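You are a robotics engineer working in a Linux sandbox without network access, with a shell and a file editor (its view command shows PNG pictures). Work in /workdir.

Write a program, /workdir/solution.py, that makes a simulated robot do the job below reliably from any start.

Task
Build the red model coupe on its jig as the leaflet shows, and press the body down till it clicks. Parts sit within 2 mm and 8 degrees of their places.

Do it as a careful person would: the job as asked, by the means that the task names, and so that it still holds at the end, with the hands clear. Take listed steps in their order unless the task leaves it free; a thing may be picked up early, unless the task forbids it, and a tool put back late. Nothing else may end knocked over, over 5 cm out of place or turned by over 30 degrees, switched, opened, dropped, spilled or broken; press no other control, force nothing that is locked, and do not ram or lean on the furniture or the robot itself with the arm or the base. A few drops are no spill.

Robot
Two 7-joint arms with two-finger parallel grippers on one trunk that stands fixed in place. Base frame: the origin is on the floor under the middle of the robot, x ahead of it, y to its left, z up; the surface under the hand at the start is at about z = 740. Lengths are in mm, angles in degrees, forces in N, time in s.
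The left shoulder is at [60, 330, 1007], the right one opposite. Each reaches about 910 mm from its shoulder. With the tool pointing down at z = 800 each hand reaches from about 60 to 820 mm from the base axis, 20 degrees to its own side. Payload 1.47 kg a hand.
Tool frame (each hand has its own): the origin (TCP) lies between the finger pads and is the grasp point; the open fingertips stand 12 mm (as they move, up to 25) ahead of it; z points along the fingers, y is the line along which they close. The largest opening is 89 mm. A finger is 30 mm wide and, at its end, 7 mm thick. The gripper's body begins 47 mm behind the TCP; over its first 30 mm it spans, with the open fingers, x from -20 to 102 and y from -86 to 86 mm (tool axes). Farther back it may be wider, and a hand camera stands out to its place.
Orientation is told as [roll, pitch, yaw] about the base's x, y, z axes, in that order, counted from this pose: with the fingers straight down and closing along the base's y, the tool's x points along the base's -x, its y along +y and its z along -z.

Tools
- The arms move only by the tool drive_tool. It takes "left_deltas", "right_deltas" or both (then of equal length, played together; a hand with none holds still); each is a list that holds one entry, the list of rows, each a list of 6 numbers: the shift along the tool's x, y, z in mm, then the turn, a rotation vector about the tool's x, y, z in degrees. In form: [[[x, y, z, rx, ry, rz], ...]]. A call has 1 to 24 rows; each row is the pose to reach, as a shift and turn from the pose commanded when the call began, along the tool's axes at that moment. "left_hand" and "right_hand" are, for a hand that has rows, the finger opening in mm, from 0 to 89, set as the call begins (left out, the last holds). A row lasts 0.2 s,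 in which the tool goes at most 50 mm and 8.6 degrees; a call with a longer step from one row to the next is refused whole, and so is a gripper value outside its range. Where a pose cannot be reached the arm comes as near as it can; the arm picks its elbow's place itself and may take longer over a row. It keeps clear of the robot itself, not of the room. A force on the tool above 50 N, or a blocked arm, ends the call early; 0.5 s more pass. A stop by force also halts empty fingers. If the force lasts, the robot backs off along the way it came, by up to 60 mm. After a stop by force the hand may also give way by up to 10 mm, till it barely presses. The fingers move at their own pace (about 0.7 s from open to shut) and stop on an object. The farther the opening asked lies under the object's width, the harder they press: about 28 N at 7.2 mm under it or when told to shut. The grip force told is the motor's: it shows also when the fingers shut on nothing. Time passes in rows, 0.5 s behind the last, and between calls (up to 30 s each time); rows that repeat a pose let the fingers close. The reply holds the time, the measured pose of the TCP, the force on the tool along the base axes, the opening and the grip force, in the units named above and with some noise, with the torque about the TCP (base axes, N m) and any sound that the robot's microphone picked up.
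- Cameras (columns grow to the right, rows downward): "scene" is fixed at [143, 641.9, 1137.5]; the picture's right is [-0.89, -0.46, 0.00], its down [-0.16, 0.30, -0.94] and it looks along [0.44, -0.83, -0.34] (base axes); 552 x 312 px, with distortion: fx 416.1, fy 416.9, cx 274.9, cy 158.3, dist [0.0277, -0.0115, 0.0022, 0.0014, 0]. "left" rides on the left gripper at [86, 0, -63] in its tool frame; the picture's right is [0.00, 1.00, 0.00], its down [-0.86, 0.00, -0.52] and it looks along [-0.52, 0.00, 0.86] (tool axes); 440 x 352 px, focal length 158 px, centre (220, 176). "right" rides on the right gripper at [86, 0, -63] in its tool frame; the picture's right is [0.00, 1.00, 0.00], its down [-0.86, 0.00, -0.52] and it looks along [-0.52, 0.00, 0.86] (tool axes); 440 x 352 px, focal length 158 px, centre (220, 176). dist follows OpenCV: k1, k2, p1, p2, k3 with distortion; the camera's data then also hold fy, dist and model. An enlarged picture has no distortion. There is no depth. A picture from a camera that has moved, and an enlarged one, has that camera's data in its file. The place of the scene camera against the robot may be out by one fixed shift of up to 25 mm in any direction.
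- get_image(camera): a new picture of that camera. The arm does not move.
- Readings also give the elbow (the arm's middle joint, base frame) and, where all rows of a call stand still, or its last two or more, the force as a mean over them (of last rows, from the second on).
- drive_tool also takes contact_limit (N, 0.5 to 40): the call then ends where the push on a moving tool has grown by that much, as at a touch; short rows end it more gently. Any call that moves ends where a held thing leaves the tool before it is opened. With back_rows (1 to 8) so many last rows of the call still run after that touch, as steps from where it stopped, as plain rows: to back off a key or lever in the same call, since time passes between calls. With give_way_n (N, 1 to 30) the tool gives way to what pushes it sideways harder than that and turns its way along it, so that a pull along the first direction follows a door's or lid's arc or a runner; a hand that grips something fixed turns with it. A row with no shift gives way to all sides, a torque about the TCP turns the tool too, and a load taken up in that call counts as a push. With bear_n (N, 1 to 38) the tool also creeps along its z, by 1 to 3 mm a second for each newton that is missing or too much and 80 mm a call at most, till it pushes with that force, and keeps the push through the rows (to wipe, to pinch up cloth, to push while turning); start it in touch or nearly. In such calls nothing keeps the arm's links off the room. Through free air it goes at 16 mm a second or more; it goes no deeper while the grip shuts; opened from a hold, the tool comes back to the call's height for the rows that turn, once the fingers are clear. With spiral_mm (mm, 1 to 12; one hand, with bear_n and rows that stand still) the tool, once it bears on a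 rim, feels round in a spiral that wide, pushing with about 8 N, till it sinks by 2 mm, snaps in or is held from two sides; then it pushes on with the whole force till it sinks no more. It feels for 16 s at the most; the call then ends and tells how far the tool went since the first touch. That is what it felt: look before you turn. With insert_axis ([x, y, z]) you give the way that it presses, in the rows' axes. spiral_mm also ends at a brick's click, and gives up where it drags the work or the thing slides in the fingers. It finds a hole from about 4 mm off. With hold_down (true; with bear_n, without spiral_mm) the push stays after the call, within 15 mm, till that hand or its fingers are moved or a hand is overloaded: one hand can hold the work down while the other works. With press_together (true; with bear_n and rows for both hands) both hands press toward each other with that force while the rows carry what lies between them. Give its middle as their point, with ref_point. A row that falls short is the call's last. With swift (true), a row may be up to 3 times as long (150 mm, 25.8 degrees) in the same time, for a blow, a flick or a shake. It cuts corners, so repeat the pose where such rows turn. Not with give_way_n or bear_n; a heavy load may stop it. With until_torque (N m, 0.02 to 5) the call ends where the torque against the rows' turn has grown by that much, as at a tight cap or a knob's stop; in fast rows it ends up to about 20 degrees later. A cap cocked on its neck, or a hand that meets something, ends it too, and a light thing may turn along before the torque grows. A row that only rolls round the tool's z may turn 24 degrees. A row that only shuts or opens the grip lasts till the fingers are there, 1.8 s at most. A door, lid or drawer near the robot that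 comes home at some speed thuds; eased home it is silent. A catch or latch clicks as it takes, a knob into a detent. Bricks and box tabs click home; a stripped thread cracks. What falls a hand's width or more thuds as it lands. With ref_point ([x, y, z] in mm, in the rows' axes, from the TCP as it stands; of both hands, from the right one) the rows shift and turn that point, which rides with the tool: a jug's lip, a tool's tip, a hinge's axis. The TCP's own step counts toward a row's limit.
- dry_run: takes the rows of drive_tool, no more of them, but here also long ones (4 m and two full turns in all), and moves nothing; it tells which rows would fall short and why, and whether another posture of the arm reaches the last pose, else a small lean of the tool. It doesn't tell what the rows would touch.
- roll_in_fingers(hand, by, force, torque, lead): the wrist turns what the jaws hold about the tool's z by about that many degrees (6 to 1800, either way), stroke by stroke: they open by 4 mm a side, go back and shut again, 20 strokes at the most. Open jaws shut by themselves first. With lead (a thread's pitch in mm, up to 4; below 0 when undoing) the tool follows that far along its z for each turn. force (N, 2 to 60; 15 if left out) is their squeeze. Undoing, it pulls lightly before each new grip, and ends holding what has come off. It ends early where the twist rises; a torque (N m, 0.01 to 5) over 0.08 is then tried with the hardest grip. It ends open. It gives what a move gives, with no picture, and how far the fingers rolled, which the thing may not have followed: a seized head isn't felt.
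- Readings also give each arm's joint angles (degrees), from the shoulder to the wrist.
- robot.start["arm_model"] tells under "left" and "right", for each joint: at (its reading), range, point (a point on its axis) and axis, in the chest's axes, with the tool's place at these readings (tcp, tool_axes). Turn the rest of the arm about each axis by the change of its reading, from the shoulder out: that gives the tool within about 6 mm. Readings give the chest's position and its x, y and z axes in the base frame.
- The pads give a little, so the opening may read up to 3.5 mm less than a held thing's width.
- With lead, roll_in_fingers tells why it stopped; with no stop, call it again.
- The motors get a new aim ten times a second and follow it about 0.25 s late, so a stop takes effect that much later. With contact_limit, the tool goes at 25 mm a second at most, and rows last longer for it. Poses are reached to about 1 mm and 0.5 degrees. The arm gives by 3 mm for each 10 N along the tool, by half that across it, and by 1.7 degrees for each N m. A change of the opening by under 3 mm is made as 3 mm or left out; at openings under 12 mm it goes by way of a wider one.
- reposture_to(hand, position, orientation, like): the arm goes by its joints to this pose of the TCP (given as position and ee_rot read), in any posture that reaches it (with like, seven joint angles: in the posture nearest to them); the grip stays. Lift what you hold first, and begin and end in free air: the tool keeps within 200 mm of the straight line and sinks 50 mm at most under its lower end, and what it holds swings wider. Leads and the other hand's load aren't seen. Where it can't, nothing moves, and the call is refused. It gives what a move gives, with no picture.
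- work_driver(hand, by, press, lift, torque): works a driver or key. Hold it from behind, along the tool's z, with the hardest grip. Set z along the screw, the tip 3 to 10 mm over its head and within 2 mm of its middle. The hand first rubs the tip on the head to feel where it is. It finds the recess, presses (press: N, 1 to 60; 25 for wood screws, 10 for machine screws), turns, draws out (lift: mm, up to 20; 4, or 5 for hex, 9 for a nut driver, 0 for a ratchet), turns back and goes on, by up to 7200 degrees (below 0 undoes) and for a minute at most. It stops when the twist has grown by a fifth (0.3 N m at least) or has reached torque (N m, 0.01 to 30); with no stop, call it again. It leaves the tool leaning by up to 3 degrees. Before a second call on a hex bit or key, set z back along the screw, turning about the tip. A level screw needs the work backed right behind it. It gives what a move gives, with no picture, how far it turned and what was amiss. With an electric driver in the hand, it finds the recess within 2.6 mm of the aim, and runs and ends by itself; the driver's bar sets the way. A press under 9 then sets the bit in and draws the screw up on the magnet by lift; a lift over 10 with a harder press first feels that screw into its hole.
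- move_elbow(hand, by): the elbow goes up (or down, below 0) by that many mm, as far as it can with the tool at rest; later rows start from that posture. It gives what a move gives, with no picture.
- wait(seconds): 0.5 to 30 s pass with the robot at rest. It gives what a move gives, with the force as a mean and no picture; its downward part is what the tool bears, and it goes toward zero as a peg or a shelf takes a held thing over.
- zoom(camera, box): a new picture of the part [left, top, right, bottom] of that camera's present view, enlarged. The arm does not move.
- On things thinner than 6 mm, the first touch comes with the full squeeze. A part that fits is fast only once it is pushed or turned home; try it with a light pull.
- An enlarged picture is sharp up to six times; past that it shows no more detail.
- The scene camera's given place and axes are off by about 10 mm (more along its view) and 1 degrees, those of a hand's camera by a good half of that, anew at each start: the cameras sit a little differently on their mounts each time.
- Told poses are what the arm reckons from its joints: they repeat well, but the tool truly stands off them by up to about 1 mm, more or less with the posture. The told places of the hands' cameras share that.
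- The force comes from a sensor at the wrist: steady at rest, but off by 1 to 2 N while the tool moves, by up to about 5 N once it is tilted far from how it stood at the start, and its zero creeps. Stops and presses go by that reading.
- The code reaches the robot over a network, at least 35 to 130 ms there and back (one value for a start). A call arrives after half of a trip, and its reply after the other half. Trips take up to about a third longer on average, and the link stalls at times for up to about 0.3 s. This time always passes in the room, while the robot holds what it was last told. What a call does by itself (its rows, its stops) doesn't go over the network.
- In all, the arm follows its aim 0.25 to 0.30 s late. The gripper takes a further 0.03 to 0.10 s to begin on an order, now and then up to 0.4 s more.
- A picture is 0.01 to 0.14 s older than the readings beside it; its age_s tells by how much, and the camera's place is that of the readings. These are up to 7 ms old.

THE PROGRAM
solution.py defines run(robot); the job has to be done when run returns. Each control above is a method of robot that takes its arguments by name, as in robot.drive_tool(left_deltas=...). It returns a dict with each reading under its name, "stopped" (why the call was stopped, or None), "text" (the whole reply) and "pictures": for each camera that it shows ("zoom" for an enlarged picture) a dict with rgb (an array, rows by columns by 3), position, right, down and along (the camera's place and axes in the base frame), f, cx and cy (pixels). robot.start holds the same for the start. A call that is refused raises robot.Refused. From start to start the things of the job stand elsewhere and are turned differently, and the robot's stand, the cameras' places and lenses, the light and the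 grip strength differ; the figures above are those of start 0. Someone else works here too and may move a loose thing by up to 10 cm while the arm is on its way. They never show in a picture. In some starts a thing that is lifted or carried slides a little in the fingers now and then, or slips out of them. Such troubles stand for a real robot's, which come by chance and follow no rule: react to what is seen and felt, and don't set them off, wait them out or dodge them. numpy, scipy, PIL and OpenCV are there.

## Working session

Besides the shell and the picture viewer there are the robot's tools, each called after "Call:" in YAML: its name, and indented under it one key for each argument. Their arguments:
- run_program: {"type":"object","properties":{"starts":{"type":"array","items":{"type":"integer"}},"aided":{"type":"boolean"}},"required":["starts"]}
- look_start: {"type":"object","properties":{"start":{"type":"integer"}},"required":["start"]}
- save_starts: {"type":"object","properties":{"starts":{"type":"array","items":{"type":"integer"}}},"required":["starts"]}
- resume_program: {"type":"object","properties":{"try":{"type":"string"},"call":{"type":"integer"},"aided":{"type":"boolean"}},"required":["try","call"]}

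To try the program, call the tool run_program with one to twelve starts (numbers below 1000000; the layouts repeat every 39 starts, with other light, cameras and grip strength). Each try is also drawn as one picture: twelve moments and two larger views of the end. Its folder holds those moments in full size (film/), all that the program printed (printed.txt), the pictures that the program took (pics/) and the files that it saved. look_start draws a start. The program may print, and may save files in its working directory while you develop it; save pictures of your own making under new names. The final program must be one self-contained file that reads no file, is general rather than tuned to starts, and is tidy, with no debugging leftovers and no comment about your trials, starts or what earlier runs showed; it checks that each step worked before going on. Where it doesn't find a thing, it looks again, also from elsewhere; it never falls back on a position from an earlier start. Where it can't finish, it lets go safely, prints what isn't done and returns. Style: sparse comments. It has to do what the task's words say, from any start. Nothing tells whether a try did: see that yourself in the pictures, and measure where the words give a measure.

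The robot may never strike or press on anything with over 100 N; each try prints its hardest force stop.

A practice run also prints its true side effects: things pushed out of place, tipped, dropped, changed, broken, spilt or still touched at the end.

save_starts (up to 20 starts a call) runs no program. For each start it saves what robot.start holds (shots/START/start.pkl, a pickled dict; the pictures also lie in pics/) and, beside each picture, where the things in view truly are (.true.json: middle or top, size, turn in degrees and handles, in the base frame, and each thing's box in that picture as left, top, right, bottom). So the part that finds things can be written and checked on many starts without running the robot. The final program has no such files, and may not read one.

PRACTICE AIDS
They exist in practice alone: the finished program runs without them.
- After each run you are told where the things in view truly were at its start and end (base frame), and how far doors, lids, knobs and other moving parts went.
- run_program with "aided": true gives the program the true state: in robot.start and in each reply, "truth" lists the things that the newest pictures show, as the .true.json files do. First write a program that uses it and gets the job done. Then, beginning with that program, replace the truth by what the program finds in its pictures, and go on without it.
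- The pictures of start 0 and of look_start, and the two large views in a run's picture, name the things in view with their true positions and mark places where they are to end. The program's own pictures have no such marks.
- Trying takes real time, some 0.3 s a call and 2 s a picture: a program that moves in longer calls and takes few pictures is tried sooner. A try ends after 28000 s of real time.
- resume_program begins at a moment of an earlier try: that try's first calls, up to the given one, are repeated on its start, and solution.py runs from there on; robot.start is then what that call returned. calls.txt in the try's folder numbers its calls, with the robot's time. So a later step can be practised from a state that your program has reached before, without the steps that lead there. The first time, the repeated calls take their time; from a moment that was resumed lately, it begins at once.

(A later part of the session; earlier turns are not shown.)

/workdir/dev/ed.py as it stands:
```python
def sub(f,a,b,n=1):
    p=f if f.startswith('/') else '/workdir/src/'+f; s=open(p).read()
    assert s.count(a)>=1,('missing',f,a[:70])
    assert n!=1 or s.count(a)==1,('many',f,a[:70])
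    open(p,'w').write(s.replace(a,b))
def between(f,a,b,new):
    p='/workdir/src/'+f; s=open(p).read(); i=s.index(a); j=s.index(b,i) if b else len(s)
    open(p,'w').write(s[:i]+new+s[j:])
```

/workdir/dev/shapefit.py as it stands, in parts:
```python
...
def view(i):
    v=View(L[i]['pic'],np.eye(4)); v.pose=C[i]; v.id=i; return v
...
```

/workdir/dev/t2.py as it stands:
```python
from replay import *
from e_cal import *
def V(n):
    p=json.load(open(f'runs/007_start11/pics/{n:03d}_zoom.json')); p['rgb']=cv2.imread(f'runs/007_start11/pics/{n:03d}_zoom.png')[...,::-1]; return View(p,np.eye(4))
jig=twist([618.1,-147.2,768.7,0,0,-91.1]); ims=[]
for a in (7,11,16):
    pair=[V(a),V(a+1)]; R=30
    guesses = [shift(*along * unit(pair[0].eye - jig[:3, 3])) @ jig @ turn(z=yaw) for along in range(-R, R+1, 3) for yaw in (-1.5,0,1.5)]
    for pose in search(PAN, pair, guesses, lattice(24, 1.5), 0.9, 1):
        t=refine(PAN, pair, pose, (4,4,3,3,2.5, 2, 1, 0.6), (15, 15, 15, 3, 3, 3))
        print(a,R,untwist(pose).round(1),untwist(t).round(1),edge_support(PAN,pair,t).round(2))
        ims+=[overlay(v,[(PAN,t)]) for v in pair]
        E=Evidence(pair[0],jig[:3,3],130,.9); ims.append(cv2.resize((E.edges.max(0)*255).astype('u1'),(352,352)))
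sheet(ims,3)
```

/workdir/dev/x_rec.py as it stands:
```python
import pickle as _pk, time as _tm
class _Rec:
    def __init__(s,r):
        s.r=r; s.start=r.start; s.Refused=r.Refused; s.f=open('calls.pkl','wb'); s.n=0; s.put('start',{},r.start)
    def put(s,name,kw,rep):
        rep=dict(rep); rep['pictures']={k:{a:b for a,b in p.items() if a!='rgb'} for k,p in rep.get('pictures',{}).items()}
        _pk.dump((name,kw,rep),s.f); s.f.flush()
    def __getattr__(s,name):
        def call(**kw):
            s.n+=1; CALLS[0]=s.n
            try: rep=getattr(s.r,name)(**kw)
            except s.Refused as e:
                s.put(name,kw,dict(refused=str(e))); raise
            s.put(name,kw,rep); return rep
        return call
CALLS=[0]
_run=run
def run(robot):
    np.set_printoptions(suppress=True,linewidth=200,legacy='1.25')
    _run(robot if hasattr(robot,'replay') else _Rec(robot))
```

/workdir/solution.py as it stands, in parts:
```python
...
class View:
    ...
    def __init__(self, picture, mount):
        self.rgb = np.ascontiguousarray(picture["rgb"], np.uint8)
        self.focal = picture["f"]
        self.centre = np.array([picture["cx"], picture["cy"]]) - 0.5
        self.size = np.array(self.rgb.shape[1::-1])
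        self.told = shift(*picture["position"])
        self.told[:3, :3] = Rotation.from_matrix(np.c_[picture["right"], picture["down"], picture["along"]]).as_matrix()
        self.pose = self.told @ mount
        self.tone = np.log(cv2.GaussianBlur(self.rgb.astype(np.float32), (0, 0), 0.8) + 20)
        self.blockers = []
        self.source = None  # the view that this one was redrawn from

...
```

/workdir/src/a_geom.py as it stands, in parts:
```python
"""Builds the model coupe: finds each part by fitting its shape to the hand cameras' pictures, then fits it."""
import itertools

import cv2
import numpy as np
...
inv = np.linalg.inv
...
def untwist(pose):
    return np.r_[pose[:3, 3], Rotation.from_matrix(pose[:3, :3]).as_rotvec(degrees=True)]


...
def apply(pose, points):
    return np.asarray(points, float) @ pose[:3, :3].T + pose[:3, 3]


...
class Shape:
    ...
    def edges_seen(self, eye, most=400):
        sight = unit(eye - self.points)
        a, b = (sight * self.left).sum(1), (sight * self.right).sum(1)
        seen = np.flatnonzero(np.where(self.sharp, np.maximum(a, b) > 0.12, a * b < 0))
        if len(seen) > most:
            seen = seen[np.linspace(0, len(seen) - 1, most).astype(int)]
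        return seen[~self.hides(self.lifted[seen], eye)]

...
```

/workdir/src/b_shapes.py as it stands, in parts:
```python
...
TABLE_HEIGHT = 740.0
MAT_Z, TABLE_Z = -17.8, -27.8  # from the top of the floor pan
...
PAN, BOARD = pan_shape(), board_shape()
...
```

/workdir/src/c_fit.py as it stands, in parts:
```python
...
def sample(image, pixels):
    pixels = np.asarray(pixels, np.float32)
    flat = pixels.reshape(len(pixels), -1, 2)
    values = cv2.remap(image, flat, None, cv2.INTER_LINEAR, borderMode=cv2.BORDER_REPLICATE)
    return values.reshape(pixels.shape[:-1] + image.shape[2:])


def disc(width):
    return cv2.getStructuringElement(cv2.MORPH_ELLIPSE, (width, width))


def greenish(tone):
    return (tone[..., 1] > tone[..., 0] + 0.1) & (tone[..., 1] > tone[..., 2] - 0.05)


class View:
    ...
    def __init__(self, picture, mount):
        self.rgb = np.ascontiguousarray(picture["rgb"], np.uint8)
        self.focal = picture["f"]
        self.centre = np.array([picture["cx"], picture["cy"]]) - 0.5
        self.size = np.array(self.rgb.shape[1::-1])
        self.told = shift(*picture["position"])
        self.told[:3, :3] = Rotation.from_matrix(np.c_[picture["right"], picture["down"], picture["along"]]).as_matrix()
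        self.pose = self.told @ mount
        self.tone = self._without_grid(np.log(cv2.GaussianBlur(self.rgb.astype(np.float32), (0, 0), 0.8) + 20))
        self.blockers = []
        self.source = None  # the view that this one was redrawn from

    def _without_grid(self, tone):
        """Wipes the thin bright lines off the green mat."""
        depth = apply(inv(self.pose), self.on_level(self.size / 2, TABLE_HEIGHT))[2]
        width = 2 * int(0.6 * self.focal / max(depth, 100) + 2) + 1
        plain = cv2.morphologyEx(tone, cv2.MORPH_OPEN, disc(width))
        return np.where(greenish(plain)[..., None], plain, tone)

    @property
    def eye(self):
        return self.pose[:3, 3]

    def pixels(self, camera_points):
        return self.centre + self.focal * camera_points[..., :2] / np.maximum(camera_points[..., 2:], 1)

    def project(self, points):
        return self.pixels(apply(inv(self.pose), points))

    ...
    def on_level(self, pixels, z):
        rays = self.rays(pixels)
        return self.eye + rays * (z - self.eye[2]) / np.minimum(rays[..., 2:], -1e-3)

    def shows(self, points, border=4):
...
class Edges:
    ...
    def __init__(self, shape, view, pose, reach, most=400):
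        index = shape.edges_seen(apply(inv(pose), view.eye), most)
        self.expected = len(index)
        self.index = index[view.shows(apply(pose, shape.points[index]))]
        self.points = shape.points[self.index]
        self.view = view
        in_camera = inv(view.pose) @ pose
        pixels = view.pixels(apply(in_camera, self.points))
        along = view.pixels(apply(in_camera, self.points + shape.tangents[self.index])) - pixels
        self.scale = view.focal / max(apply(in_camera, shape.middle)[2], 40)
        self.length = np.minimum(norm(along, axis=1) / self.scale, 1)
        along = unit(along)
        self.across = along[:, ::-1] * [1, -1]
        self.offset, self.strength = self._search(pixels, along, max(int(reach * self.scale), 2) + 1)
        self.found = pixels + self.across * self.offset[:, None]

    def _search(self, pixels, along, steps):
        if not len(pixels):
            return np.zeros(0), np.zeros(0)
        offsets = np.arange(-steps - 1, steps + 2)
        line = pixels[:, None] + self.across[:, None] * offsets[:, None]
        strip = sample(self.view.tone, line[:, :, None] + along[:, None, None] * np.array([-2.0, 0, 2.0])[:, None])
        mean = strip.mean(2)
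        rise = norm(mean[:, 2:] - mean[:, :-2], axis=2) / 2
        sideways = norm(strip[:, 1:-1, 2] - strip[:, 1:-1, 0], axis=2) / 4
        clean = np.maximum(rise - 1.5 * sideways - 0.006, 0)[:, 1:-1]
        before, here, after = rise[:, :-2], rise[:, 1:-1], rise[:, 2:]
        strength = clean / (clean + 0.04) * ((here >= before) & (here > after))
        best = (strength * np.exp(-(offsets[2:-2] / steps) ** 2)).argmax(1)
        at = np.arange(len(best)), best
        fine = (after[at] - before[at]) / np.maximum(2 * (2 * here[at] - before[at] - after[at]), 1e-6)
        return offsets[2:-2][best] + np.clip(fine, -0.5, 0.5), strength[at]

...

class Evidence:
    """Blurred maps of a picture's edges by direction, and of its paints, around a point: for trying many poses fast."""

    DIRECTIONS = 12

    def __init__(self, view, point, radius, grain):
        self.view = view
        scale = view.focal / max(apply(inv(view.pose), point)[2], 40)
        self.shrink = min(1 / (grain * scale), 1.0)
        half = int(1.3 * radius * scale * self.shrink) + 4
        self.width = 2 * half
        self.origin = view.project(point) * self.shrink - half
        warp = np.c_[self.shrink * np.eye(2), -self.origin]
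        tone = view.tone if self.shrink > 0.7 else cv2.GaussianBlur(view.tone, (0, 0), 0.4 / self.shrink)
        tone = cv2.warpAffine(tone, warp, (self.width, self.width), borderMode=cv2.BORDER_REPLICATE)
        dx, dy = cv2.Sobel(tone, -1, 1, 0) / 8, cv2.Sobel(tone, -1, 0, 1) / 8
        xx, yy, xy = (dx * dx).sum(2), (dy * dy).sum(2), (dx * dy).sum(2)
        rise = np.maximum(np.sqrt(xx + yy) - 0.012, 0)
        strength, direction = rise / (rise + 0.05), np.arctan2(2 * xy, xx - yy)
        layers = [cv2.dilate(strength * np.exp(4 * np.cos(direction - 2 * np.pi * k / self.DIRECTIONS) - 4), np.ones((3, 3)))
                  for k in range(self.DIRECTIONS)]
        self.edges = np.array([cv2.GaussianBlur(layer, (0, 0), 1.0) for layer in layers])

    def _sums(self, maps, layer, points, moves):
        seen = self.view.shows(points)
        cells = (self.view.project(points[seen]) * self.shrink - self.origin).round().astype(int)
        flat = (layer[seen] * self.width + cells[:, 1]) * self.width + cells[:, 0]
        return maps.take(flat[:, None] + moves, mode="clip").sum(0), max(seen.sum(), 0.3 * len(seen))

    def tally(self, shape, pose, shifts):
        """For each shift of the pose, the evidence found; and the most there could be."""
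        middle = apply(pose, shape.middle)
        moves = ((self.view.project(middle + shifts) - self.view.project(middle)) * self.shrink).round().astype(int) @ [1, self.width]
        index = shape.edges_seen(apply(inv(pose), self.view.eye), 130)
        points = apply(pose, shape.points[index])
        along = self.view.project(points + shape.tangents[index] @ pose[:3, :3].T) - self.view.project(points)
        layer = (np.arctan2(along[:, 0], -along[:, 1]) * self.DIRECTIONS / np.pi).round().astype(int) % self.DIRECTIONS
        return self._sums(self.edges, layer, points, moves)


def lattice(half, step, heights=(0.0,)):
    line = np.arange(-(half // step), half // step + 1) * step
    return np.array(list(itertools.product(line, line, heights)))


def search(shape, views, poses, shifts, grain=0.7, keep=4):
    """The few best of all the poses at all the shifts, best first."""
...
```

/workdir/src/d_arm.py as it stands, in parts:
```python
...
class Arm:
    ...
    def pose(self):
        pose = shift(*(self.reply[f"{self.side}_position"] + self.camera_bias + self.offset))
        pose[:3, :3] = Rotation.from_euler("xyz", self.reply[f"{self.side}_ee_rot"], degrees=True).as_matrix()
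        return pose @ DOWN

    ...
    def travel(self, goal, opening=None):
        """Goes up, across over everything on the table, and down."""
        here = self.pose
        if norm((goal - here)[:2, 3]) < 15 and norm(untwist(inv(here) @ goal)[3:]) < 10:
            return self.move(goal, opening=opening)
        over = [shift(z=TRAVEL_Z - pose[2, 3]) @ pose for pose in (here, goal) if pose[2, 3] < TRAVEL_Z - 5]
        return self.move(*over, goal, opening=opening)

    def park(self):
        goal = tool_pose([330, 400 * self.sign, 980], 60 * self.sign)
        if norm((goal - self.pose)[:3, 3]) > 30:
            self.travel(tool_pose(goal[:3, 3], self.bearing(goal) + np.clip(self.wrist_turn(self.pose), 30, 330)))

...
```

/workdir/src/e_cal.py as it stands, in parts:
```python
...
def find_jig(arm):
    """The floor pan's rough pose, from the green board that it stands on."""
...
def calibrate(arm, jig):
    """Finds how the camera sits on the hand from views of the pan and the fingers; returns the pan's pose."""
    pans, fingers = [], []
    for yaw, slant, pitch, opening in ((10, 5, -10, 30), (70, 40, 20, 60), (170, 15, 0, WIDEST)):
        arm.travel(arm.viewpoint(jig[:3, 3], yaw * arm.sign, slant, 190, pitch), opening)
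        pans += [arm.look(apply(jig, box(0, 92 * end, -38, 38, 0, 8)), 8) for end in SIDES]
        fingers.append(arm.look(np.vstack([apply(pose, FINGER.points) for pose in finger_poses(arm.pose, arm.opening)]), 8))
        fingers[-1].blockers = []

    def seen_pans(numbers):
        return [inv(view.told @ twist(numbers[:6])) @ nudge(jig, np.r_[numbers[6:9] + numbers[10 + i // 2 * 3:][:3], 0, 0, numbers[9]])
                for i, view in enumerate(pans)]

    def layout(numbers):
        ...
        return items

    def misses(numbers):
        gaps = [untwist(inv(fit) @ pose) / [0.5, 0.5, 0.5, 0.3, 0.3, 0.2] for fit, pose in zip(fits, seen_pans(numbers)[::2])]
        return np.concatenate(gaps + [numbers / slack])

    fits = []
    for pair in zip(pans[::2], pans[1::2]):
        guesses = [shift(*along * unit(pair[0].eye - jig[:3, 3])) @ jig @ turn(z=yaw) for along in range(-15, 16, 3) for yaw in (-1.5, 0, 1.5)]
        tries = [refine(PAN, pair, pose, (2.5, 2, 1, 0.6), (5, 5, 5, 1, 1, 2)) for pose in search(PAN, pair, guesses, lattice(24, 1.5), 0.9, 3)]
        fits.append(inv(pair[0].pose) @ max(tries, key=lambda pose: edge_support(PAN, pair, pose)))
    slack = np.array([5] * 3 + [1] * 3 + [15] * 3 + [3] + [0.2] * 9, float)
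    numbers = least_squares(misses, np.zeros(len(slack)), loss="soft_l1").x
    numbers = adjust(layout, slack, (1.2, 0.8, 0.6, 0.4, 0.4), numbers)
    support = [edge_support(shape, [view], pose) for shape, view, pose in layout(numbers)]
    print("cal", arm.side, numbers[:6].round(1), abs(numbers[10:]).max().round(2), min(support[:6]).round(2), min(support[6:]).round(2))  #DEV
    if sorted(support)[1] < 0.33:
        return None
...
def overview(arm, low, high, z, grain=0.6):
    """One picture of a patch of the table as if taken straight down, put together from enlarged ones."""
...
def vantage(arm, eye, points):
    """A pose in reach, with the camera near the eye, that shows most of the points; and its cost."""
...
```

View /workdir/dev/v.png

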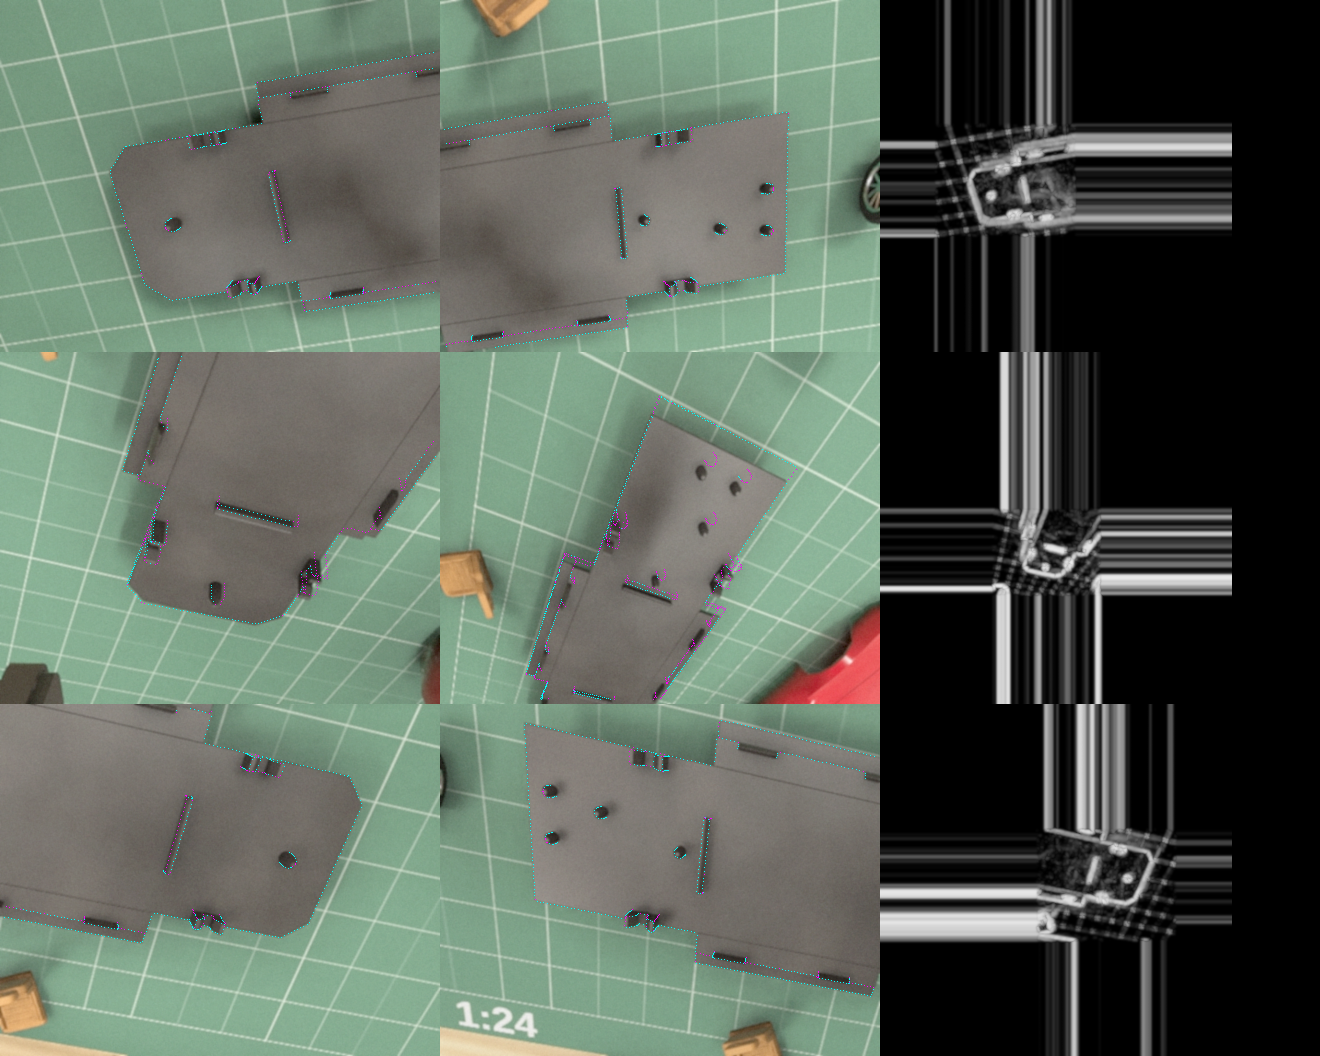

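```bash
cd /workdir; cat > dev/e.py <<'E'
from ed import *
sub('c_fit.py','''        self.tone = self._without_grid(np.log(cv2.GaussianBlur(self.rgb.astype(np.float32), (0, 0), 0.8) + 20))
''','''        self.tone = np.log(cv2.GaussianBlur(self.rgb.astype(np.float32), (0, 0), 0.8) + 20)
''')
between('c_fit.py','    def _without_grid','    @property\n    def eye','''    @cached_property
    def plain(self):
        """The tones with the bright lines wiped off the green mat."""
        depth = apply(inv(self.pose), self.on_level(self.size / 2, TABLE_HEIGHT))[2]
        opened = cv2.morphologyEx(self.tone, cv2.MORPH_OPEN, disc(2 * int(1.2 * self.focal / max(depth, 100) + 1.8) + 1))
        return np.where(greenish(opened)[..., None], opened, self.tone)

''')
sub('a_geom.py','import itertools\n','import itertools\nfrom functools import cached_property\n')
sub('c_fit.py','''self._search(pixels, along, max(int(reach * self.scale), 2) + 1)''','''self._search(view.plain if reach > 1 else view.tone, pixels, along, max(int(reach * self.scale), 2) + 1)''')
sub('c_fit.py','def _search(self, pixels','def _search(self, tone, pixels')
sub('c_fit.py','sample(self.view.tone, line','sample(tone, line')
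between('c_fit.py','class Evidence','def lattice','''class Evidence:
    """Blurred maps of a picture's edges by direction, laid level around a point: for trying many poses fast."""

    DIRECTIONS = 12

    def __init__(self, view, point, radius, grain):
        self.view, self.grain = view, grain
        self.width = int(2.6 * radius / grain) + 8
        self.corner = point - np.array([1, 1, 0]) * grain * self.width / 2
        line = np.arange(self.width) * grain
        pixels = view.project(self.corner + np.dstack(np.meshgrid(line, line, 0)))
        blur = 0.4 * grain * view.focal / max(apply(inv(view.pose), point)[2], 40)
        tone = sample(view.plain if blur < 0.6 else cv2.GaussianBlur(view.plain, (0, 0), blur), pixels)
        dx, dy = cv2.Sobel(tone, -1, 1, 0) / 8, cv2.Sobel(tone, -1, 0, 1) / 8
        xx, yy, xy = (dx * dx).sum(2), (dy * dy).sum(2), (dx * dy).sum(2)
        rise = np.maximum(np.sqrt(xx + yy) - 0.012, 0)
        strength, direction = rise / (rise + 0.05), np.arctan2(2 * xy, xx - yy)
        layers = [cv2.dilate(strength * np.exp(4 * np.cos(direction - 2 * np.pi * k / self.DIRECTIONS) - 4), np.ones((3, 3)))
                  for k in range(self.DIRECTIONS)]
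        self.edges = np.array([cv2.GaussianBlur(layer, (0, 0), 1.0) for layer in layers])
        self.edges[:, ((pixels < 0) | (pixels > view.size - 1)).any(2)] = 0.15

    def cells(self, points):
        eye = self.view.eye
        level = eye + (points - eye) * (eye[2] - self.corner[2]) / np.maximum(eye[2] - points[..., 2:], 1)
        return (level - self.corner)[..., :2] / self.grain

    def _sums(self, maps, layer, points, moves):
        seen = self.view.shows(points, -np.inf)
        cells = self.cells(points[seen]).round().astype(int)
        flat = (layer[seen] * self.width + cells[:, 1]) * self.width + cells[:, 0]
        return maps.take(flat[:, None] + moves, mode="clip").sum(0), max(seen.sum(), 0.3 * len(seen))

    def tally(self, shape, pose, shifts):
        """For each shift of the pose, the evidence found; and the most there could be."""
        middle = apply(pose, shape.middle)
        moves = (self.cells(middle + shifts) - self.cells(middle)).round().astype(int) @ [1, self.width]
        index = shape.edges_seen(apply(inv(pose), self.view.eye), 130)
        points = apply(pose, shape.points[index])
        along = self.cells(points + shape.tangents[index] @ pose[:3, :3].T) - self.cells(points)
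        layer = (np.arctan2(along[:, 0], -along[:, 1]) * self.DIRECTIONS / np.pi).round().astype(int) % self.DIRECTIONS
        return self._sums(self.edges, layer, points, moves)


''')
sub('e_cal.py','for along in range(-15, 16, 3) for yaw in (-1.5, 0, 1.5)]','for along in range(-24, 25, 3) for yaw in (-3, -1.5, 0, 1.5, 3)]')
sub('e_cal.py','(2.5, 2, 1, 0.6), (5, 5, 5, 1, 1, 2)) for pose in search(PAN, pair, guesses, lattice(24, 1.5), 0.9, 3)]','(4, 3, 2.5, 2, 1, 0.6), (10, 10, 10, 2, 2, 2)) for pose in search(PAN, pair, guesses, lattice(36, 2), 1.2, 3)]')
sub('e_cal.py','0, 8)), 8) for end','0, 8)), 12) for end')
E
python3 dev/e.py; python3 dev/t2.py
cat > dev/x_survey.py <<'E'
import pickle,time
def run(robot):
    t=time.time()
    left,right=Arm(robot,'left'),Arm(robot,'right')
    left.park()
    jig=find_jig(right); print('rough',untwist(jig).round(1))
    jig=calibrate(right,jig); print('jig',untwist(jig).round(2))
    out=[]
    mid=apply(jig,[0,40,MAT_Z]); arm=right
    for dx,dy in((10,-300),(-130,-70),(-130,70),(10,300)):
        if arm is right and mid[1]+dy>0:
            right.park(); arm=left
            j=calibrate(left,jig); left.offset=(jig-j)[:3,3]; print('jig',untwist(j).round(2))
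        ys=sorted([mid[1]-80*np.sign(dy),mid[1]+460*np.sign(dy)])
        low,high=np.array([mid[0]-310,ys[0]]),np.array([mid[0]+230,ys[1]])
        pts=np.r_[(low+high)/2,mid[2]]+lattice(240,40)
        c,goal=vantage(arm,mid+[dx,dy,400],pts)
        ok=arm.travel(goal)
        v=overview(arm,low,high,mid[2]+5)
        def d(v): return dict(rgb=v.rgb,position=v.eye,right=v.pose[:3,0],down=v.pose[:3,1],along=v.pose[:3,2],f=v.focal,cx=v.centre[0]+.5,cy=v.centre[1]+.5)
        out.append(dict(d(v),source=d(v.source),tool=v.source.tool,side=arm.side))
    pickle.dump(dict(jig=jig,views=out),open('survey.pkl','wb'))
E
python3 dev/build.py dev/x_survey.py dev/x_rec.py
```

```text
7 30 [ 628.1 -144.4  756.7   -0.    -0.   -91.1] [ 627.8 -144.5  757.2   -0.     0.6  -91.1] 0.45
11 30 [ 631.  -147.6  754.9   -0.    -0.   -91.1] [ 631.2 -148.   756.2    0.8    0.3  -91.1] 0.48
16 30 [ 633.  -143.3  757.1   -0.    -0.   -91.1] [ 631.9 -143.9  757.1    0.8   -0.6  -91. ] 0.52
```

Call:
run_program:
  starts: [0,3,5,8,11,12,15,16,17,18]

```text
start 0: the program ran to its end; ended at 55 s after 74 calls; force stops 0; side effects: none; picture: runs/008_start0/film.png
truly, at the start (base frame, mm): wheel set middle [518.0, 179.0, 763.0], turned -48.0 degrees; wheel set middle [577.0, 79.0, 763.0], turned -108.0 degrees; engine block middle [678.0, 172.0, 760.0], turned -169.0 degrees; intake plenum middle [621.0, 237.0, 744.0], turned 80.0 degrees; intake plenum middle [684.0, -211.0, 754.0], turned 11.0 degrees; rear silencer middle [605.0, 148.0, 756.0], turned 117.0 degrees; spare wheel middle [550.0, -210.0, 754.0], turned -80.0 degrees; cockpit tub middle [694.0, -398.0, 759.0], turned 27.0 degrees; tan bucket seat middle [490.0, -45.0, 766.0], turned 1.0 degrees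; tan bucket seat middle [465.0, -113.0, 756.0], turned -170.0 degrees; cockpit dashboard middle [560.0, -354.0, 757.0], turned 106.0 degrees; rear wing middle [542.0, -424.0, 746.0], turned -150.0 degrees; coupe body middle [692.0, -95.0, 770.0], turned -90.0 degrees; black floor pan middle [580.0, -95.0, 769.0], turned -90.0 degrees; coupe project board middle [620.0, -95.0, 753.0], turned -90.0 degrees
truly, at the end (base frame, mm): wheel set middle [518.0, 179.0, 763.0], turned -48.0 degrees; wheel set middle [577.0, 79.0, 763.0], turned -108.0 degrees; engine block middle [678.0, 172.0, 760.0], turned -169.0 degrees; intake plenum middle [621.0, 237.0, 744.0], turned 80.0 degrees; intake plenum middle [684.0, -211.0, 754.0], turned 11.0 degrees; rear silencer middle [605.0, 148.0, 756.0], turned 117.0 degrees; spare wheel middle [550.0, -210.0, 754.0], turned -80.0 degrees; cockpit tub middle [694.0, -398.0, 759.0], turned 27.0 degrees; tan bucket seat middle [490.0, -45.0, 766.0], turned 1.0 degrees; tan bucket seat middle [465.0, -113.0, 756.0], turned -170.0 degrees; cockpit dashboard middle [560.0, -354.0, 757.0], turned 106.0 degrees; rear wing middle [542.0, -424.0, 746.0], turned -150.0 degrees; coupe body middle [692.0, -95.0, 770.0], turned -90.0 degrees; black floor pan middle [580.0, -95.0, 769.0], turned -90.0 degrees; coupe project board middle [620.0, -95.0, 753.0], turned -90.0 degrees; coupe leaflet middle [886.0, -70.0, 873.0], turned -91.0 degrees
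rough [574.5 -95.5 765.8  -0.    0.  -90.6]
cal right [-0.2 -0.2  1.4 -0.7  0.1 -0.5] 0.18 0.5 0.7
jig [579.97 -94.82 767.09  -0.     0.   -90.1 ]
cal left [-0.4 -0.4 -3.7 -0.   0.2 -0. ] 0.19 0.52 0.67
jig [579.94 -93.05 766.49  -0.     0.   -89.91]

start 3: the program ran to its end; ended at 56 s after 74 calls; force stops 0; side effects: none; picture: runs/008_start3/film.png
truly, at the start (base frame, mm): wheel set middle [629.0, 330.0, 753.0], turned 61.0 degrees; wheel set middle [474.0, 18.0, 759.0], turned 116.0 degrees; engine block middle [734.0, 238.0, 750.0], turned -13.0 degrees; intake plenum middle [670.0, 79.0, 754.0], turned 149.0 degrees; intake plenum middle [687.0, 37.0, 754.0], turned -161.0 degrees; rear silencer middle [621.0, 29.0, 756.0], turned 51.0 degrees; spare wheel middle [705.0, -323.0, 754.0], turned 10.0 degrees; cockpit tub middle [721.0, -408.0, 757.0], turned -28.0 degrees; tan bucket seat middle [498.0, -285.0, 766.0], turned -107.0 degrees; tan bucket seat middle [485.0, -71.0, 766.0], turned 94.0 degrees; cockpit dashboard middle [542.0, -415.0, 753.0], turned -9.0 degrees; rear wing middle [620.0, -360.0, 756.0], turned 171.0 degrees; coupe body middle [692.0, -95.0, 770.0], turned -90.0 degrees; black floor pan middle [580.0, -95.0, 769.0], turned -90.0 degrees; coupe project board middle [620.0, -95.0, 753.0], turned -90.0 degrees
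truly, at the end (base frame, mm): wheel set middle [629.0, 330.0, 753.0], turned 61.0 degrees; wheel set middle [474.0, 18.0, 759.0], turned 116.0 degrees; engine block middle [734.0, 238.0, 750.0], turned -13.0 degrees; intake plenum middle [670.0, 79.0, 754.0], turned 149.0 degrees; intake plenum middle [687.0, 37.0, 754.0], turned -161.0 degrees; rear silencer middle [621.0, 29.0, 756.0], turned 51.0 degrees; spare wheel middle [705.0, -323.0, 754.0], turned 10.0 degrees; cockpit tub middle [721.0, -408.0, 757.0], turned -28.0 degrees; tan bucket seat middle [498.0, -285.0, 766.0], turned -107.0 degrees; tan bucket seat middle [485.0, -71.0, 766.0], turned 94.0 degrees; cockpit dashboard middle [542.0, -415.0, 753.0], turned -9.0 degrees; rear wing middle [620.0, -360.0, 756.0], turned 171.0 degrees; coupe body middle [692.0, -95.0, 770.0], turned -90.0 degrees; black floor pan middle [580.0, -95.0, 769.0], turned -90.0 degrees; coupe leaflet middle [887.0, -51.0, 873.0], turned -92.0 degrees; coupe project board middle [620.0, -95.0, 753.0], turned -90.0 degrees
rough [ 583.6 -104.   764.5   -0.     0.   -89.2]
cal right [ 6.5 -3.5 -4.6 -0.2  0.2  0.7] 0.19 0.52 0.73
jig [579.32 -96.56 766.56  -0.     0.   -89.96]
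cal left [ 3.7 -2.1 11.4 -0.4  0.6  0.3] 0.22 0.47 0.66
jig [580.1  -94.23 766.94  -0.     0.   -89.86]

start 5: the program ran to its end; ended at 59 s after 75 calls; force stops 0; side effects: none; picture: runs/008_start5/film.png
truly, at the start (base frame, mm): wheel set middle [437.0, 143.0, 753.0], turned 166.0 degrees; wheel set middle [688.0, 17.0, 763.0], turned 122.0 degrees; engine block middle [690.0, 115.0, 760.0], turned 14.0 degrees; intake plenum middle [756.0, 112.0, 754.0], turned -166.0 degrees; intake plenum middle [782.0, 29.0, 754.0], turned 73.0 degrees; rear silencer middle [512.0, -107.0, 751.0], turned 110.0 degrees; spare wheel middle [590.0, -218.0, 754.0], turned -96.0 degrees; cockpit tub middle [701.0, -369.0, 760.0], turned -144.0 degrees; tan bucket seat middle [663.0, -475.0, 756.0], turned 3.0 degrees; tan bucket seat middle [560.0, -171.0, 766.0], turned 170.0 degrees; cockpit dashboard middle [597.0, -410.0, 757.0], turned 144.0 degrees; rear wing middle [506.0, -261.0, 749.0], turned -114.0 degrees; coupe body middle [742.0, -145.0, 770.0], turned -90.0 degrees; black floor pan middle [630.0, -145.0, 769.0], turned -90.0 degrees; coupe project board middle [670.0, -145.0, 753.0], turned -90.0 degrees
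truly, at the end (base frame, mm): wheel set middle [437.0, 143.0, 753.0], turned 166.0 degrees; wheel set middle [688.0, 17.0, 763.0], turned 122.0 degrees; engine block middle [690.0, 115.0, 760.0], turned 14.0 degrees; intake plenum middle [756.0, 112.0, 754.0], turned -166.0 degrees; intake plenum middle [782.0, 29.0, 754.0], turned 73.0 degrees; rear silencer middle [512.0, -107.0, 751.0], turned 110.0 degrees; spare wheel middle [590.0, -218.0, 754.0], turned -96.0 degrees; cockpit tub middle [701.0, -369.0, 760.0], turned -144.0 degrees; tan bucket seat middle [663.0, -475.0, 756.0], turned 3.0 degrees; tan bucket seat middle [560.0, -171.0, 766.0], turned 170.0 degrees; cockpit dashboard middle [597.0, -410.0, 757.0], turned 144.0 degrees; rear wing middle [506.0, -261.0, 749.0], turned -114.0 degrees; coupe body middle [742.0, -145.0, 770.0], turned -90.0 degrees; black floor pan middle [630.0, -145.0, 769.0], turned -90.0 degrees; coupe project board middle [670.0, -145.0, 753.0], turned -90.0 degrees
rough [ 627.2 -139.5  769.5   -0.    -0.   -89.8]
cal right [ 0.6  4.9 15.6  0.2 -0.6  0.4] 0.13 0.46 0.68
jig [ 630.79 -142.54  766.91   -0.     -0.    -89.85]
cal left [-4.6 -6.8  0.5  0.3 -0.1  0.3] 0.18 0.58 0.51
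jig [ 630.38 -143.62  771.25   -0.     -0.    -90.09]

start 8: the program ran to its end; ended at 53 s after 75 calls; force stops 0; side effects: none; picture: runs/008_start8/film.png
truly, at the start (base frame, mm): wheel set middle [490.0, 205.0, 759.0], turned -122.0 degrees; wheel set middle [725.0, 332.0, 753.0], turned -80.0 degrees; engine block middle [663.0, 260.0, 760.0], turned -99.0 degrees; intake plenum middle [590.0, 197.0, 754.0], turned -89.0 degrees; intake plenum middle [752.0, 163.0, 754.0], turned 146.0 degrees; rear silencer middle [482.0, 55.0, 756.0], turned 71.0 degrees; spare wheel middle [482.0, -151.0, 754.0], turned -124.0 degrees; cockpit tub middle [756.0, -274.0, 760.0], turned -145.0 degrees; tan bucket seat middle [464.0, -254.0, 756.0], turned 112.0 degrees; tan bucket seat middle [655.0, -246.0, 766.0], turned -124.0 degrees; cockpit dashboard middle [568.0, -244.0, 757.0], turned -69.0 degrees; rear wing middle [475.0, -11.0, 753.0], turned 74.0 degrees; coupe body middle [692.0, 5.0, 770.0], turned -90.0 degrees; black floor pan middle [580.0, 5.0, 769.0], turned -90.0 degrees; coupe project board middle [620.0, 5.0, 753.0], turned -90.0 degrees
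truly, at the end (base frame, mm): wheel set middle [490.0, 205.0, 759.0], turned -122.0 degrees; wheel set middle [725.0, 332.0, 753.0], turned -80.0 degrees; engine block middle [663.0, 260.0, 760.0], turned -99.0 degrees; intake plenum middle [590.0, 197.0, 754.0], turned -89.0 degrees; intake plenum middle [752.0, 163.0, 754.0], turned 146.0 degrees; rear silencer middle [482.0, 55.0, 756.0], turned 71.0 degrees; spare wheel middle [482.0, -151.0, 754.0], turned -124.0 degrees; cockpit tub middle [756.0, -274.0, 760.0], turned -145.0 degrees; tan bucket seat middle [464.0, -254.0, 756.0], turned 112.0 degrees; tan bucket seat middle [655.0, -246.0, 766.0], turned -124.0 degrees; cockpit dashboard middle [568.0, -244.0, 757.0], turned -69.0 degrees; rear wing middle [475.0, -11.0, 753.0], turned 74.0 degrees; coupe body middle [692.0, 5.0, 770.0], turned -90.0 degrees; black floor pan middle [580.0, 5.0, 769.0], turned -90.0 degrees; coupe project board middle [620.0, 5.0, 753.0], turned -90.0 degrees; coupe leaflet middle [889.0, 24.0, 873.0], turned -88.0 degrees
rough [586.3   9.6 768.4   0.    0.  -90. ]
cal right [-3.7 -1.9  0.1  0.5  0.1 -0.1] 0.32 0.5 0.71
jig [580.88   6.66 766.85   0.     0.   -90.07]
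cal left [ 2.1 -3.  -4.   0.3  0.4 -0.3] 0.27 0.47 0.66
jig [580.27   6.24 766.84   0.     0.   -89.83]

start 11: the program ran to its end; ended at 59 s after 75 calls; force stops 0; side effects: none; picture: runs/008_start11/film.png
truly, at the start (base frame, mm): wheel set middle [606.0, 144.0, 763.0], turned 91.0 degrees; wheel set middle [641.0, 18.0, 763.0], turned 167.0 degrees; engine block middle [508.0, -88.0, 754.0], turned -55.0 degrees; intake plenum middle [733.0, 120.0, 754.0], turned 30.0 degrees; intake plenum middle [736.0, 5.0, 754.0], turned 107.0 degrees; rear silencer middle [681.0, 189.0, 746.0], turned -140.0 degrees; spare wheel middle [531.0, -323.0, 754.0], turned 126.0 degrees; cockpit tub middle [773.0, -382.0, 760.0], turned 150.0 degrees; tan bucket seat middle [767.0, -476.0, 756.0], turned -57.0 degrees; tan bucket seat middle [553.0, -140.0, 766.0], turned -153.0 degrees; cockpit dashboard middle [543.0, -464.0, 747.0], turned 95.0 degrees; rear wing middle [662.0, -383.0, 756.0], turned 0.0 degrees; coupe body middle [773.0, -170.0, 770.0], turned 86.0 degrees; black floor pan middle [630.0, -145.0, 769.0], turned -90.0 degrees; coupe project board middle [670.0, -145.0, 753.0], turned -90.0 degrees
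truly, at the end (base frame, mm): wheel set middle [606.0, 144.0, 763.0], turned 91.0 degrees; wheel set middle [641.0, 18.0, 763.0], turned 167.0 degrees; engine block middle [508.0, -88.0, 754.0], turned -55.0 degrees; intake plenum middle [733.0, 120.0, 754.0], turned 30.0 degrees; intake plenum middle [736.0, 5.0, 754.0], turned 107.0 degrees; rear silencer middle [681.0, 189.0, 746.0], turned -140.0 degrees; spare wheel middle [531.0, -323.0, 754.0], turned 126.0 degrees; cockpit tub middle [773.0, -382.0, 760.0], turned 150.0 degrees; tan bucket seat middle [767.0, -476.0, 756.0], turned -57.0 degrees; tan bucket seat middle [553.0, -140.0, 766.0], turned -153.0 degrees; cockpit dashboard middle [543.0, -464.0, 747.0], turned 95.0 degrees; rear wing middle [662.0, -383.0, 756.0], turned 0.0 degrees; coupe body middle [773.0, -170.0, 770.0], turned 86.0 degrees; black floor pan middle [630.0, -145.0, 769.0], turned -90.0 degrees; coupe project board middle [670.0, -145.0, 753.0], turned -90.0 degrees
rough [ 618.1 -147.2  768.8    0.    -0.   -91.1]
cal right [ 0.1  3.7 -8.6 -0.8  0.4 -0.9] 0.3 0.42 0.61
jig [ 630.75 -144.49  766.82    0.     -0.    -90.04]
cal left [-1.3 -2.3 -8.4  0.   0.1 -0.1] 0.09 0.47 0.57
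jig [ 630.31 -143.82  766.77    0.     -0.    -90.27]

start 12: the program ran to its end; ended at 46 s after 73 calls; force stops 0; side effects: none; picture: runs/008_start12/film.png
truly, at the start (base frame, mm): wheel set middle [619.0, 189.0, 763.0], turned -5.0 degrees; wheel set middle [517.0, 21.0, 759.0], turned 84.0 degrees; engine block middle [534.0, 96.0, 760.0], turned 171.0 degrees; intake plenum middle [747.0, 254.0, 753.0], turned -125.0 degrees; intake plenum middle [783.0, 79.0, 754.0], turned -137.0 degrees; rear silencer middle [756.0, 192.0, 756.0], turned -137.0 degrees; spare wheel middle [532.0, -175.0, 754.0], turned -173.0 degrees; cockpit tub middle [740.0, -304.0, 760.0], turned 27.0 degrees; tan bucket seat middle [530.0, -112.0, 766.0], turned -172.0 degrees; tan bucket seat middle [546.0, -213.0, 766.0], turned -12.0 degrees; cockpit dashboard middle [551.0, -279.0, 757.0], turned 118.0 degrees; rear wing middle [601.0, -378.0, 746.0], turned -82.0 degrees; coupe body middle [742.0, -45.0, 770.0], turned -90.0 degrees; black floor pan middle [630.0, -45.0, 769.0], turned -90.0 degrees; coupe project board middle [670.0, -45.0, 753.0], turned -90.0 degrees
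truly, at the end (base frame, mm): wheel set middle [619.0, 189.0, 763.0], turned -5.0 degrees; wheel set middle [517.0, 21.0, 759.0], turned 84.0 degrees; engine block middle [534.0, 96.0, 760.0], turned 171.0 degrees; intake plenum middle [747.0, 254.0, 753.0], turned -125.0 degrees; intake plenum middle [783.0, 79.0, 754.0], turned -137.0 degrees; rear silencer middle [756.0, 192.0, 756.0], turned -137.0 degrees; spare wheel middle [532.0, -175.0, 754.0], turned -173.0 degrees; cockpit tub middle [740.0, -304.0, 760.0], turned 27.0 degrees; tan bucket seat middle [530.0, -112.0, 766.0], turned -172.0 degrees; tan bucket seat middle [546.0, -213.0, 766.0], turned -12.0 degrees; cockpit dashboard middle [551.0, -279.0, 757.0], turned 118.0 degrees; rear wing middle [601.0, -378.0, 746.0], turned -82.0 degrees; coupe body middle [742.0, -45.0, 770.0], turned -90.0 degrees; black floor pan middle [630.0, -45.0, 769.0], turned -90.0 degrees; coupe project board middle [670.0, -45.0, 753.0], turned -90.0 degrees
rough [631.6 -48.6 770.7   0.   -0.  -89.7]
cal right [ 1.1 -0.9  6.6 -0.1  0.4  0.2] 0.23 0.43 0.65
jig [631.34 -43.79 766.56   0.    -0.   -89.95]
cal left [ -0.4   0.9 -10.2  -0.3  -0.2  -0. ] 0.26 0.46 0.63
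jig [629.84 -43.55 766.42   0.    -0.   -89.92]

start 15: the program ran to its end; ended at 51 s after 74 calls; force stops 0; side effects: none; picture: runs/008_start15/film.png
truly, at the start (base frame, mm): wheel set middle [556.0, 190.0, 758.0], turned 138.0 degrees; wheel set middle [390.0, 34.0, 753.0], turned -171.0 degrees; engine block middle [457.0, -124.0, 751.0], turned -150.0 degrees; intake plenum middle [651.0, 208.0, 751.0], turned 82.0 degrees; intake plenum middle [756.0, 41.0, 754.0], turned 8.0 degrees; rear silencer middle [492.0, -28.0, 756.0], turned -111.0 degrees; spare wheel middle [456.0, -249.0, 744.0], turned -19.0 degrees; cockpit tub middle [698.0, -335.0, 760.0], turned -90.0 degrees; tan bucket seat middle [758.0, -380.0, 766.0], turned 112.0 degrees; tan bucket seat middle [461.0, -178.0, 756.0], turned 180.0 degrees; cockpit dashboard middle [502.0, -417.0, 753.0], turned -20.0 degrees; rear wing middle [617.0, -290.0, 756.0], turned 161.0 degrees; coupe body middle [717.0, -112.0, 770.0], turned 88.0 degrees; black floor pan middle [580.0, -95.0, 769.0], turned -90.0 degrees; coupe project board middle [620.0, -95.0, 753.0], turned -90.0 degrees
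truly, at the end (base frame, mm): wheel set middle [556.0, 190.0, 758.0], turned 138.0 degrees; wheel set middle [390.0, 34.0, 753.0], turned -171.0 degrees; engine block middle [457.0, -124.0, 751.0], turned -150.0 degrees; intake plenum middle [651.0, 208.0, 751.0], turned 82.0 degrees; intake plenum middle [756.0, 41.0, 754.0], turned 8.0 degrees; rear silencer middle [492.0, -28.0, 756.0], turned -111.0 degrees; spare wheel middle [456.0, -249.0, 744.0], turned -19.0 degrees; cockpit tub middle [698.0, -335.0, 760.0], turned -90.0 degrees; tan bucket seat middle [758.0, -380.0, 766.0], turned 112.0 degrees; tan bucket seat middle [461.0, -178.0, 756.0], turned 180.0 degrees; cockpit dashboard middle [502.0, -417.0, 753.0], turned -20.0 degrees; rear wing middle [617.0, -290.0, 756.0], turned 161.0 degrees; coupe body middle [717.0, -112.0, 770.0], turned 88.0 degrees; black floor pan middle [580.0, -95.0, 769.0], turned -90.0 degrees; coupe project board middle [620.0, -95.0, 753.0], turned -90.0 degrees; coupe leaflet middle [885.0, -95.0, 873.0], turned -90.0 degrees
rough [573.1 -90.7 769.7  -0.    0.  -90.5]
cal right [-3.6  1.2  9.  -0.7 -0.  -0.4] 0.24 0.5 0.72
jig [581.55 -93.9  767.34  -0.     0.   -90.06]
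cal left [ 3.7 -1.1  5.2 -0.   0.1 -0.1] 0.24 0.55 0.73
jig [580.47 -93.64 767.41  -0.     0.   -89.91]

start 16: the program ran to its end; ended at 52 s after 73 calls; force stops 0; side effects: none; picture: runs/008_start16/film.png
truly, at the start (base frame, mm): wheel set middle [621.0, 278.0, 753.0], turned 92.0 degrees; wheel set middle [687.0, 216.0, 763.0], turned 86.0 degrees; engine block middle [800.0, 259.0, 757.0], turned 54.0 degrees; intake plenum middle [558.0, 14.0, 754.0], turned -148.0 degrees; intake plenum middle [768.0, 144.0, 754.0], turned 176.0 degrees; rear silencer middle [509.0, 76.0, 746.0], turned -49.0 degrees; spare wheel middle [662.0, -280.0, 754.0], turned -153.0 degrees; cockpit tub middle [752.0, -365.0, 756.0], turned 156.0 degrees; tan bucket seat middle [663.0, -355.0, 756.0], turned 174.0 degrees; tan bucket seat middle [543.0, -134.0, 766.0], turned -38.0 degrees; cockpit dashboard middle [542.0, -258.0, 757.0], turned -134.0 degrees; rear wing middle [635.0, -239.0, 756.0], turned 94.0 degrees; coupe body middle [741.0, -201.0, 770.0], turned -91.0 degrees; black floor pan middle [630.0, -45.0, 769.0], turned -90.0 degrees; coupe project board middle [670.0, -45.0, 753.0], turned -90.0 degrees; coupe leaflet middle [933.0, -64.0, 873.0], turned -87.0 degrees
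truly, at the end (base frame, mm): wheel set middle [621.0, 278.0, 753.0], turned 92.0 degrees; wheel set middle [687.0, 216.0, 763.0], turned 86.0 degrees; engine block middle [800.0, 259.0, 757.0], turned 54.0 degrees; intake plenum middle [558.0, 14.0, 754.0], turned -148.0 degrees; intake plenum middle [768.0, 144.0, 754.0], turned 176.0 degrees; rear silencer middle [509.0, 76.0, 746.0], turned -49.0 degrees; spare wheel middle [662.0, -280.0, 754.0], turned -153.0 degrees; cockpit tub middle [752.0, -365.0, 756.0], turned 156.0 degrees; tan bucket seat middle [663.0, -355.0, 756.0], turned 174.0 degrees; tan bucket seat middle [543.0, -134.0, 766.0], turned -38.0 degrees; cockpit dashboard middle [542.0, -258.0, 757.0], turned -134.0 degrees; rear wing middle [635.0, -239.0, 756.0], turned 94.0 degrees; coupe body middle [741.0, -201.0, 770.0], turned -91.0 degrees; black floor pan middle [630.0, -45.0, 769.0], turned -90.0 degrees; coupe project board middle [670.0, -45.0, 753.0], turned -90.0 degrees
rough [638.  -31.8 772.1   0.   -0.  -89.8]
cal right [-9.8 -4.4  5.9  0.5 -0.3 -0.1] 0.35 0.5 0.71
jig [630.77 -42.93 766.84   0.    -0.   -89.8 ]
cal left [ 5.7 -1.3  4.6 -0.2  0.1  0.1] 0.24 0.56 0.77
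jig [630.43 -43.52 767.34   0.    -0.   -89.86]

start 17: the program ran to its end; ended at 54 s after 74 calls; force stops 0; side effects: none; picture: runs/008_start17/film.png
truly, at the start (base frame, mm): wheel set middle [626.0, 205.0, 759.0], turned 172.0 degrees; wheel set middle [537.0, -68.0, 758.0], turned -40.0 degrees; engine block middle [687.0, 42.0, 760.0], turned -56.0 degrees; intake plenum middle [589.0, 24.0, 754.0], turned -85.0 degrees; intake plenum middle [824.0, 51.0, 745.0], turned 80.0 degrees; rear silencer middle [517.0, -209.0, 746.0], turned 173.0 degrees; spare wheel middle [570.0, -214.0, 754.0], turned 12.0 degrees; cockpit tub middle [775.0, -385.0, 760.0], turned 121.0 degrees; tan bucket seat middle [708.0, -238.0, 766.0], turned -127.0 degrees; tan bucket seat middle [510.0, 9.0, 756.0], turned 157.0 degrees; cockpit dashboard middle [610.0, -376.0, 757.0], turned 43.0 degrees; rear wing middle [681.0, -404.0, 752.0], turned -141.0 degrees; coupe body middle [742.0, -95.0, 770.0], turned -90.0 degrees; black floor pan middle [630.0, -95.0, 769.0], turned -90.0 degrees; coupe project board middle [670.0, -95.0, 753.0], turned -90.0 degrees
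truly, at the end (base frame, mm): wheel set middle [626.0, 205.0, 759.0], turned 172.0 degrees; wheel set middle [537.0, -68.0, 758.0], turned -40.0 degrees; engine block middle [687.0, 42.0, 760.0], turned -56.0 degrees; intake plenum middle [589.0, 24.0, 754.0], turned -85.0 degrees; intake plenum middle [824.0, 51.0, 745.0], turned 80.0 degrees; rear silencer middle [517.0, -209.0, 746.0], turned 173.0 degrees; spare wheel middle [570.0, -214.0, 754.0], turned 12.0 degrees; cockpit tub middle [775.0, -385.0, 760.0], turned 121.0 degrees; tan bucket seat middle [708.0, -238.0, 766.0], turned -127.0 degrees; tan bucket seat middle [510.0, 9.0, 756.0], turned 157.0 degrees; cockpit dashboard middle [610.0, -376.0, 757.0], turned 43.0 degrees; rear wing middle [681.0, -404.0, 752.0], turned -141.0 degrees; coupe body middle [742.0, -95.0, 770.0], turned -90.0 degrees; black floor pan middle [630.0, -95.0, 769.0], turned -90.0 degrees; coupe project board middle [670.0, -95.0, 753.0], turned -90.0 degrees
rough [629.2 -89.9 765.4   0.   -0.  -90. ]
cal right [-4.   5.6 -2.6  0.7  0.1  0. ] 0.21 0.49 0.65
jig [628.3  -93.24 766.36   0.    -0.   -90.02]
cal left [-7.4 -4.9 -2.7  0.4  0.1  0.3] 0.24 0.14 0.67
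jig [629.73 -92.77 764.88   0.    -0.   -89.8 ]

start 18: the program ran to its end; ended at 56 s after 75 calls; force stops 0; side effects: none; picture: runs/008_start18/film.png
truly, at the start (base frame, mm): wheel set middle [486.0, 267.0, 759.0], turned 89.0 degrees; wheel set middle [597.0, 243.0, 763.0], turned -159.0 degrees; engine block middle [713.0, 278.0, 760.0], turned 97.0 degrees; intake plenum middle [777.0, 244.0, 744.0], turned -122.0 degrees; intake plenum middle [749.0, 175.0, 754.0], turned -94.0 degrees; rear silencer middle [456.0, 118.0, 746.0], turned -108.0 degrees; spare wheel middle [491.0, -12.0, 754.0], turned -36.0 degrees; cockpit tub middle [743.0, -320.0, 756.0], turned 167.0 degrees; tan bucket seat middle [617.0, -170.0, 766.0], turned 104.0 degrees; tan bucket seat middle [648.0, -323.0, 756.0], turned 12.0 degrees; cockpit dashboard middle [535.0, -214.0, 757.0], turned 77.0 degrees; rear wing middle [473.0, -81.0, 753.0], turned 29.0 degrees; coupe body middle [692.0, 5.0, 770.0], turned -90.0 degrees; black floor pan middle [580.0, 5.0, 769.0], turned -90.0 degrees; coupe project board middle [620.0, 5.0, 753.0], turned -90.0 degrees
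truly, at the end (base frame, mm): wheel set middle [486.0, 267.0, 759.0], turned 89.0 degrees; wheel set middle [597.0, 243.0, 763.0], turned -159.0 degrees; engine block middle [713.0, 278.0, 760.0], turned 97.0 degrees; intake plenum middle [777.0, 244.0, 744.0], turned -122.0 degrees; intake plenum middle [749.0, 175.0, 754.0], turned -94.0 degrees; rear silencer middle [456.0, 118.0, 746.0], turned -108.0 degrees; spare wheel middle [491.0, -12.0, 754.0], turned -36.0 degrees; cockpit tub middle [743.0, -320.0, 756.0], turned 167.0 degrees; tan bucket seat middle [617.0, -170.0, 766.0], turned 104.0 degrees; tan bucket seat middle [648.0, -323.0, 756.0], turned 12.0 degrees; cockpit dashboard middle [535.0, -214.0, 757.0], turned 77.0 degrees; rear wing middle [473.0, -81.0, 753.0], turned 29.0 degrees; coupe body middle [692.0, 5.0, 770.0], turned -90.0 degrees; black floor pan middle [580.0, 5.0, 769.0], turned -90.0 degrees; coupe project board middle [620.0, 5.0, 753.0], turned -90.0 degrees; coupe leaflet middle [889.0, -33.0, 873.0], turned -92.0 degrees
rough [575.9   7.7 768.1   0.    0.  -90.3]
cal right [-3.6  1.6  4.  -0.4  0.2 -0.4] 0.09 0.54 0.74
jig [580.86   4.56 767.08   0.     0.   -89.99]
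cal left [-2.1  4.4 -7.8 -0.2  0.3  0.9] 0.22 0.52 0.71
jig [581.81   5.81 767.61   0.     0.   -89.79]
```

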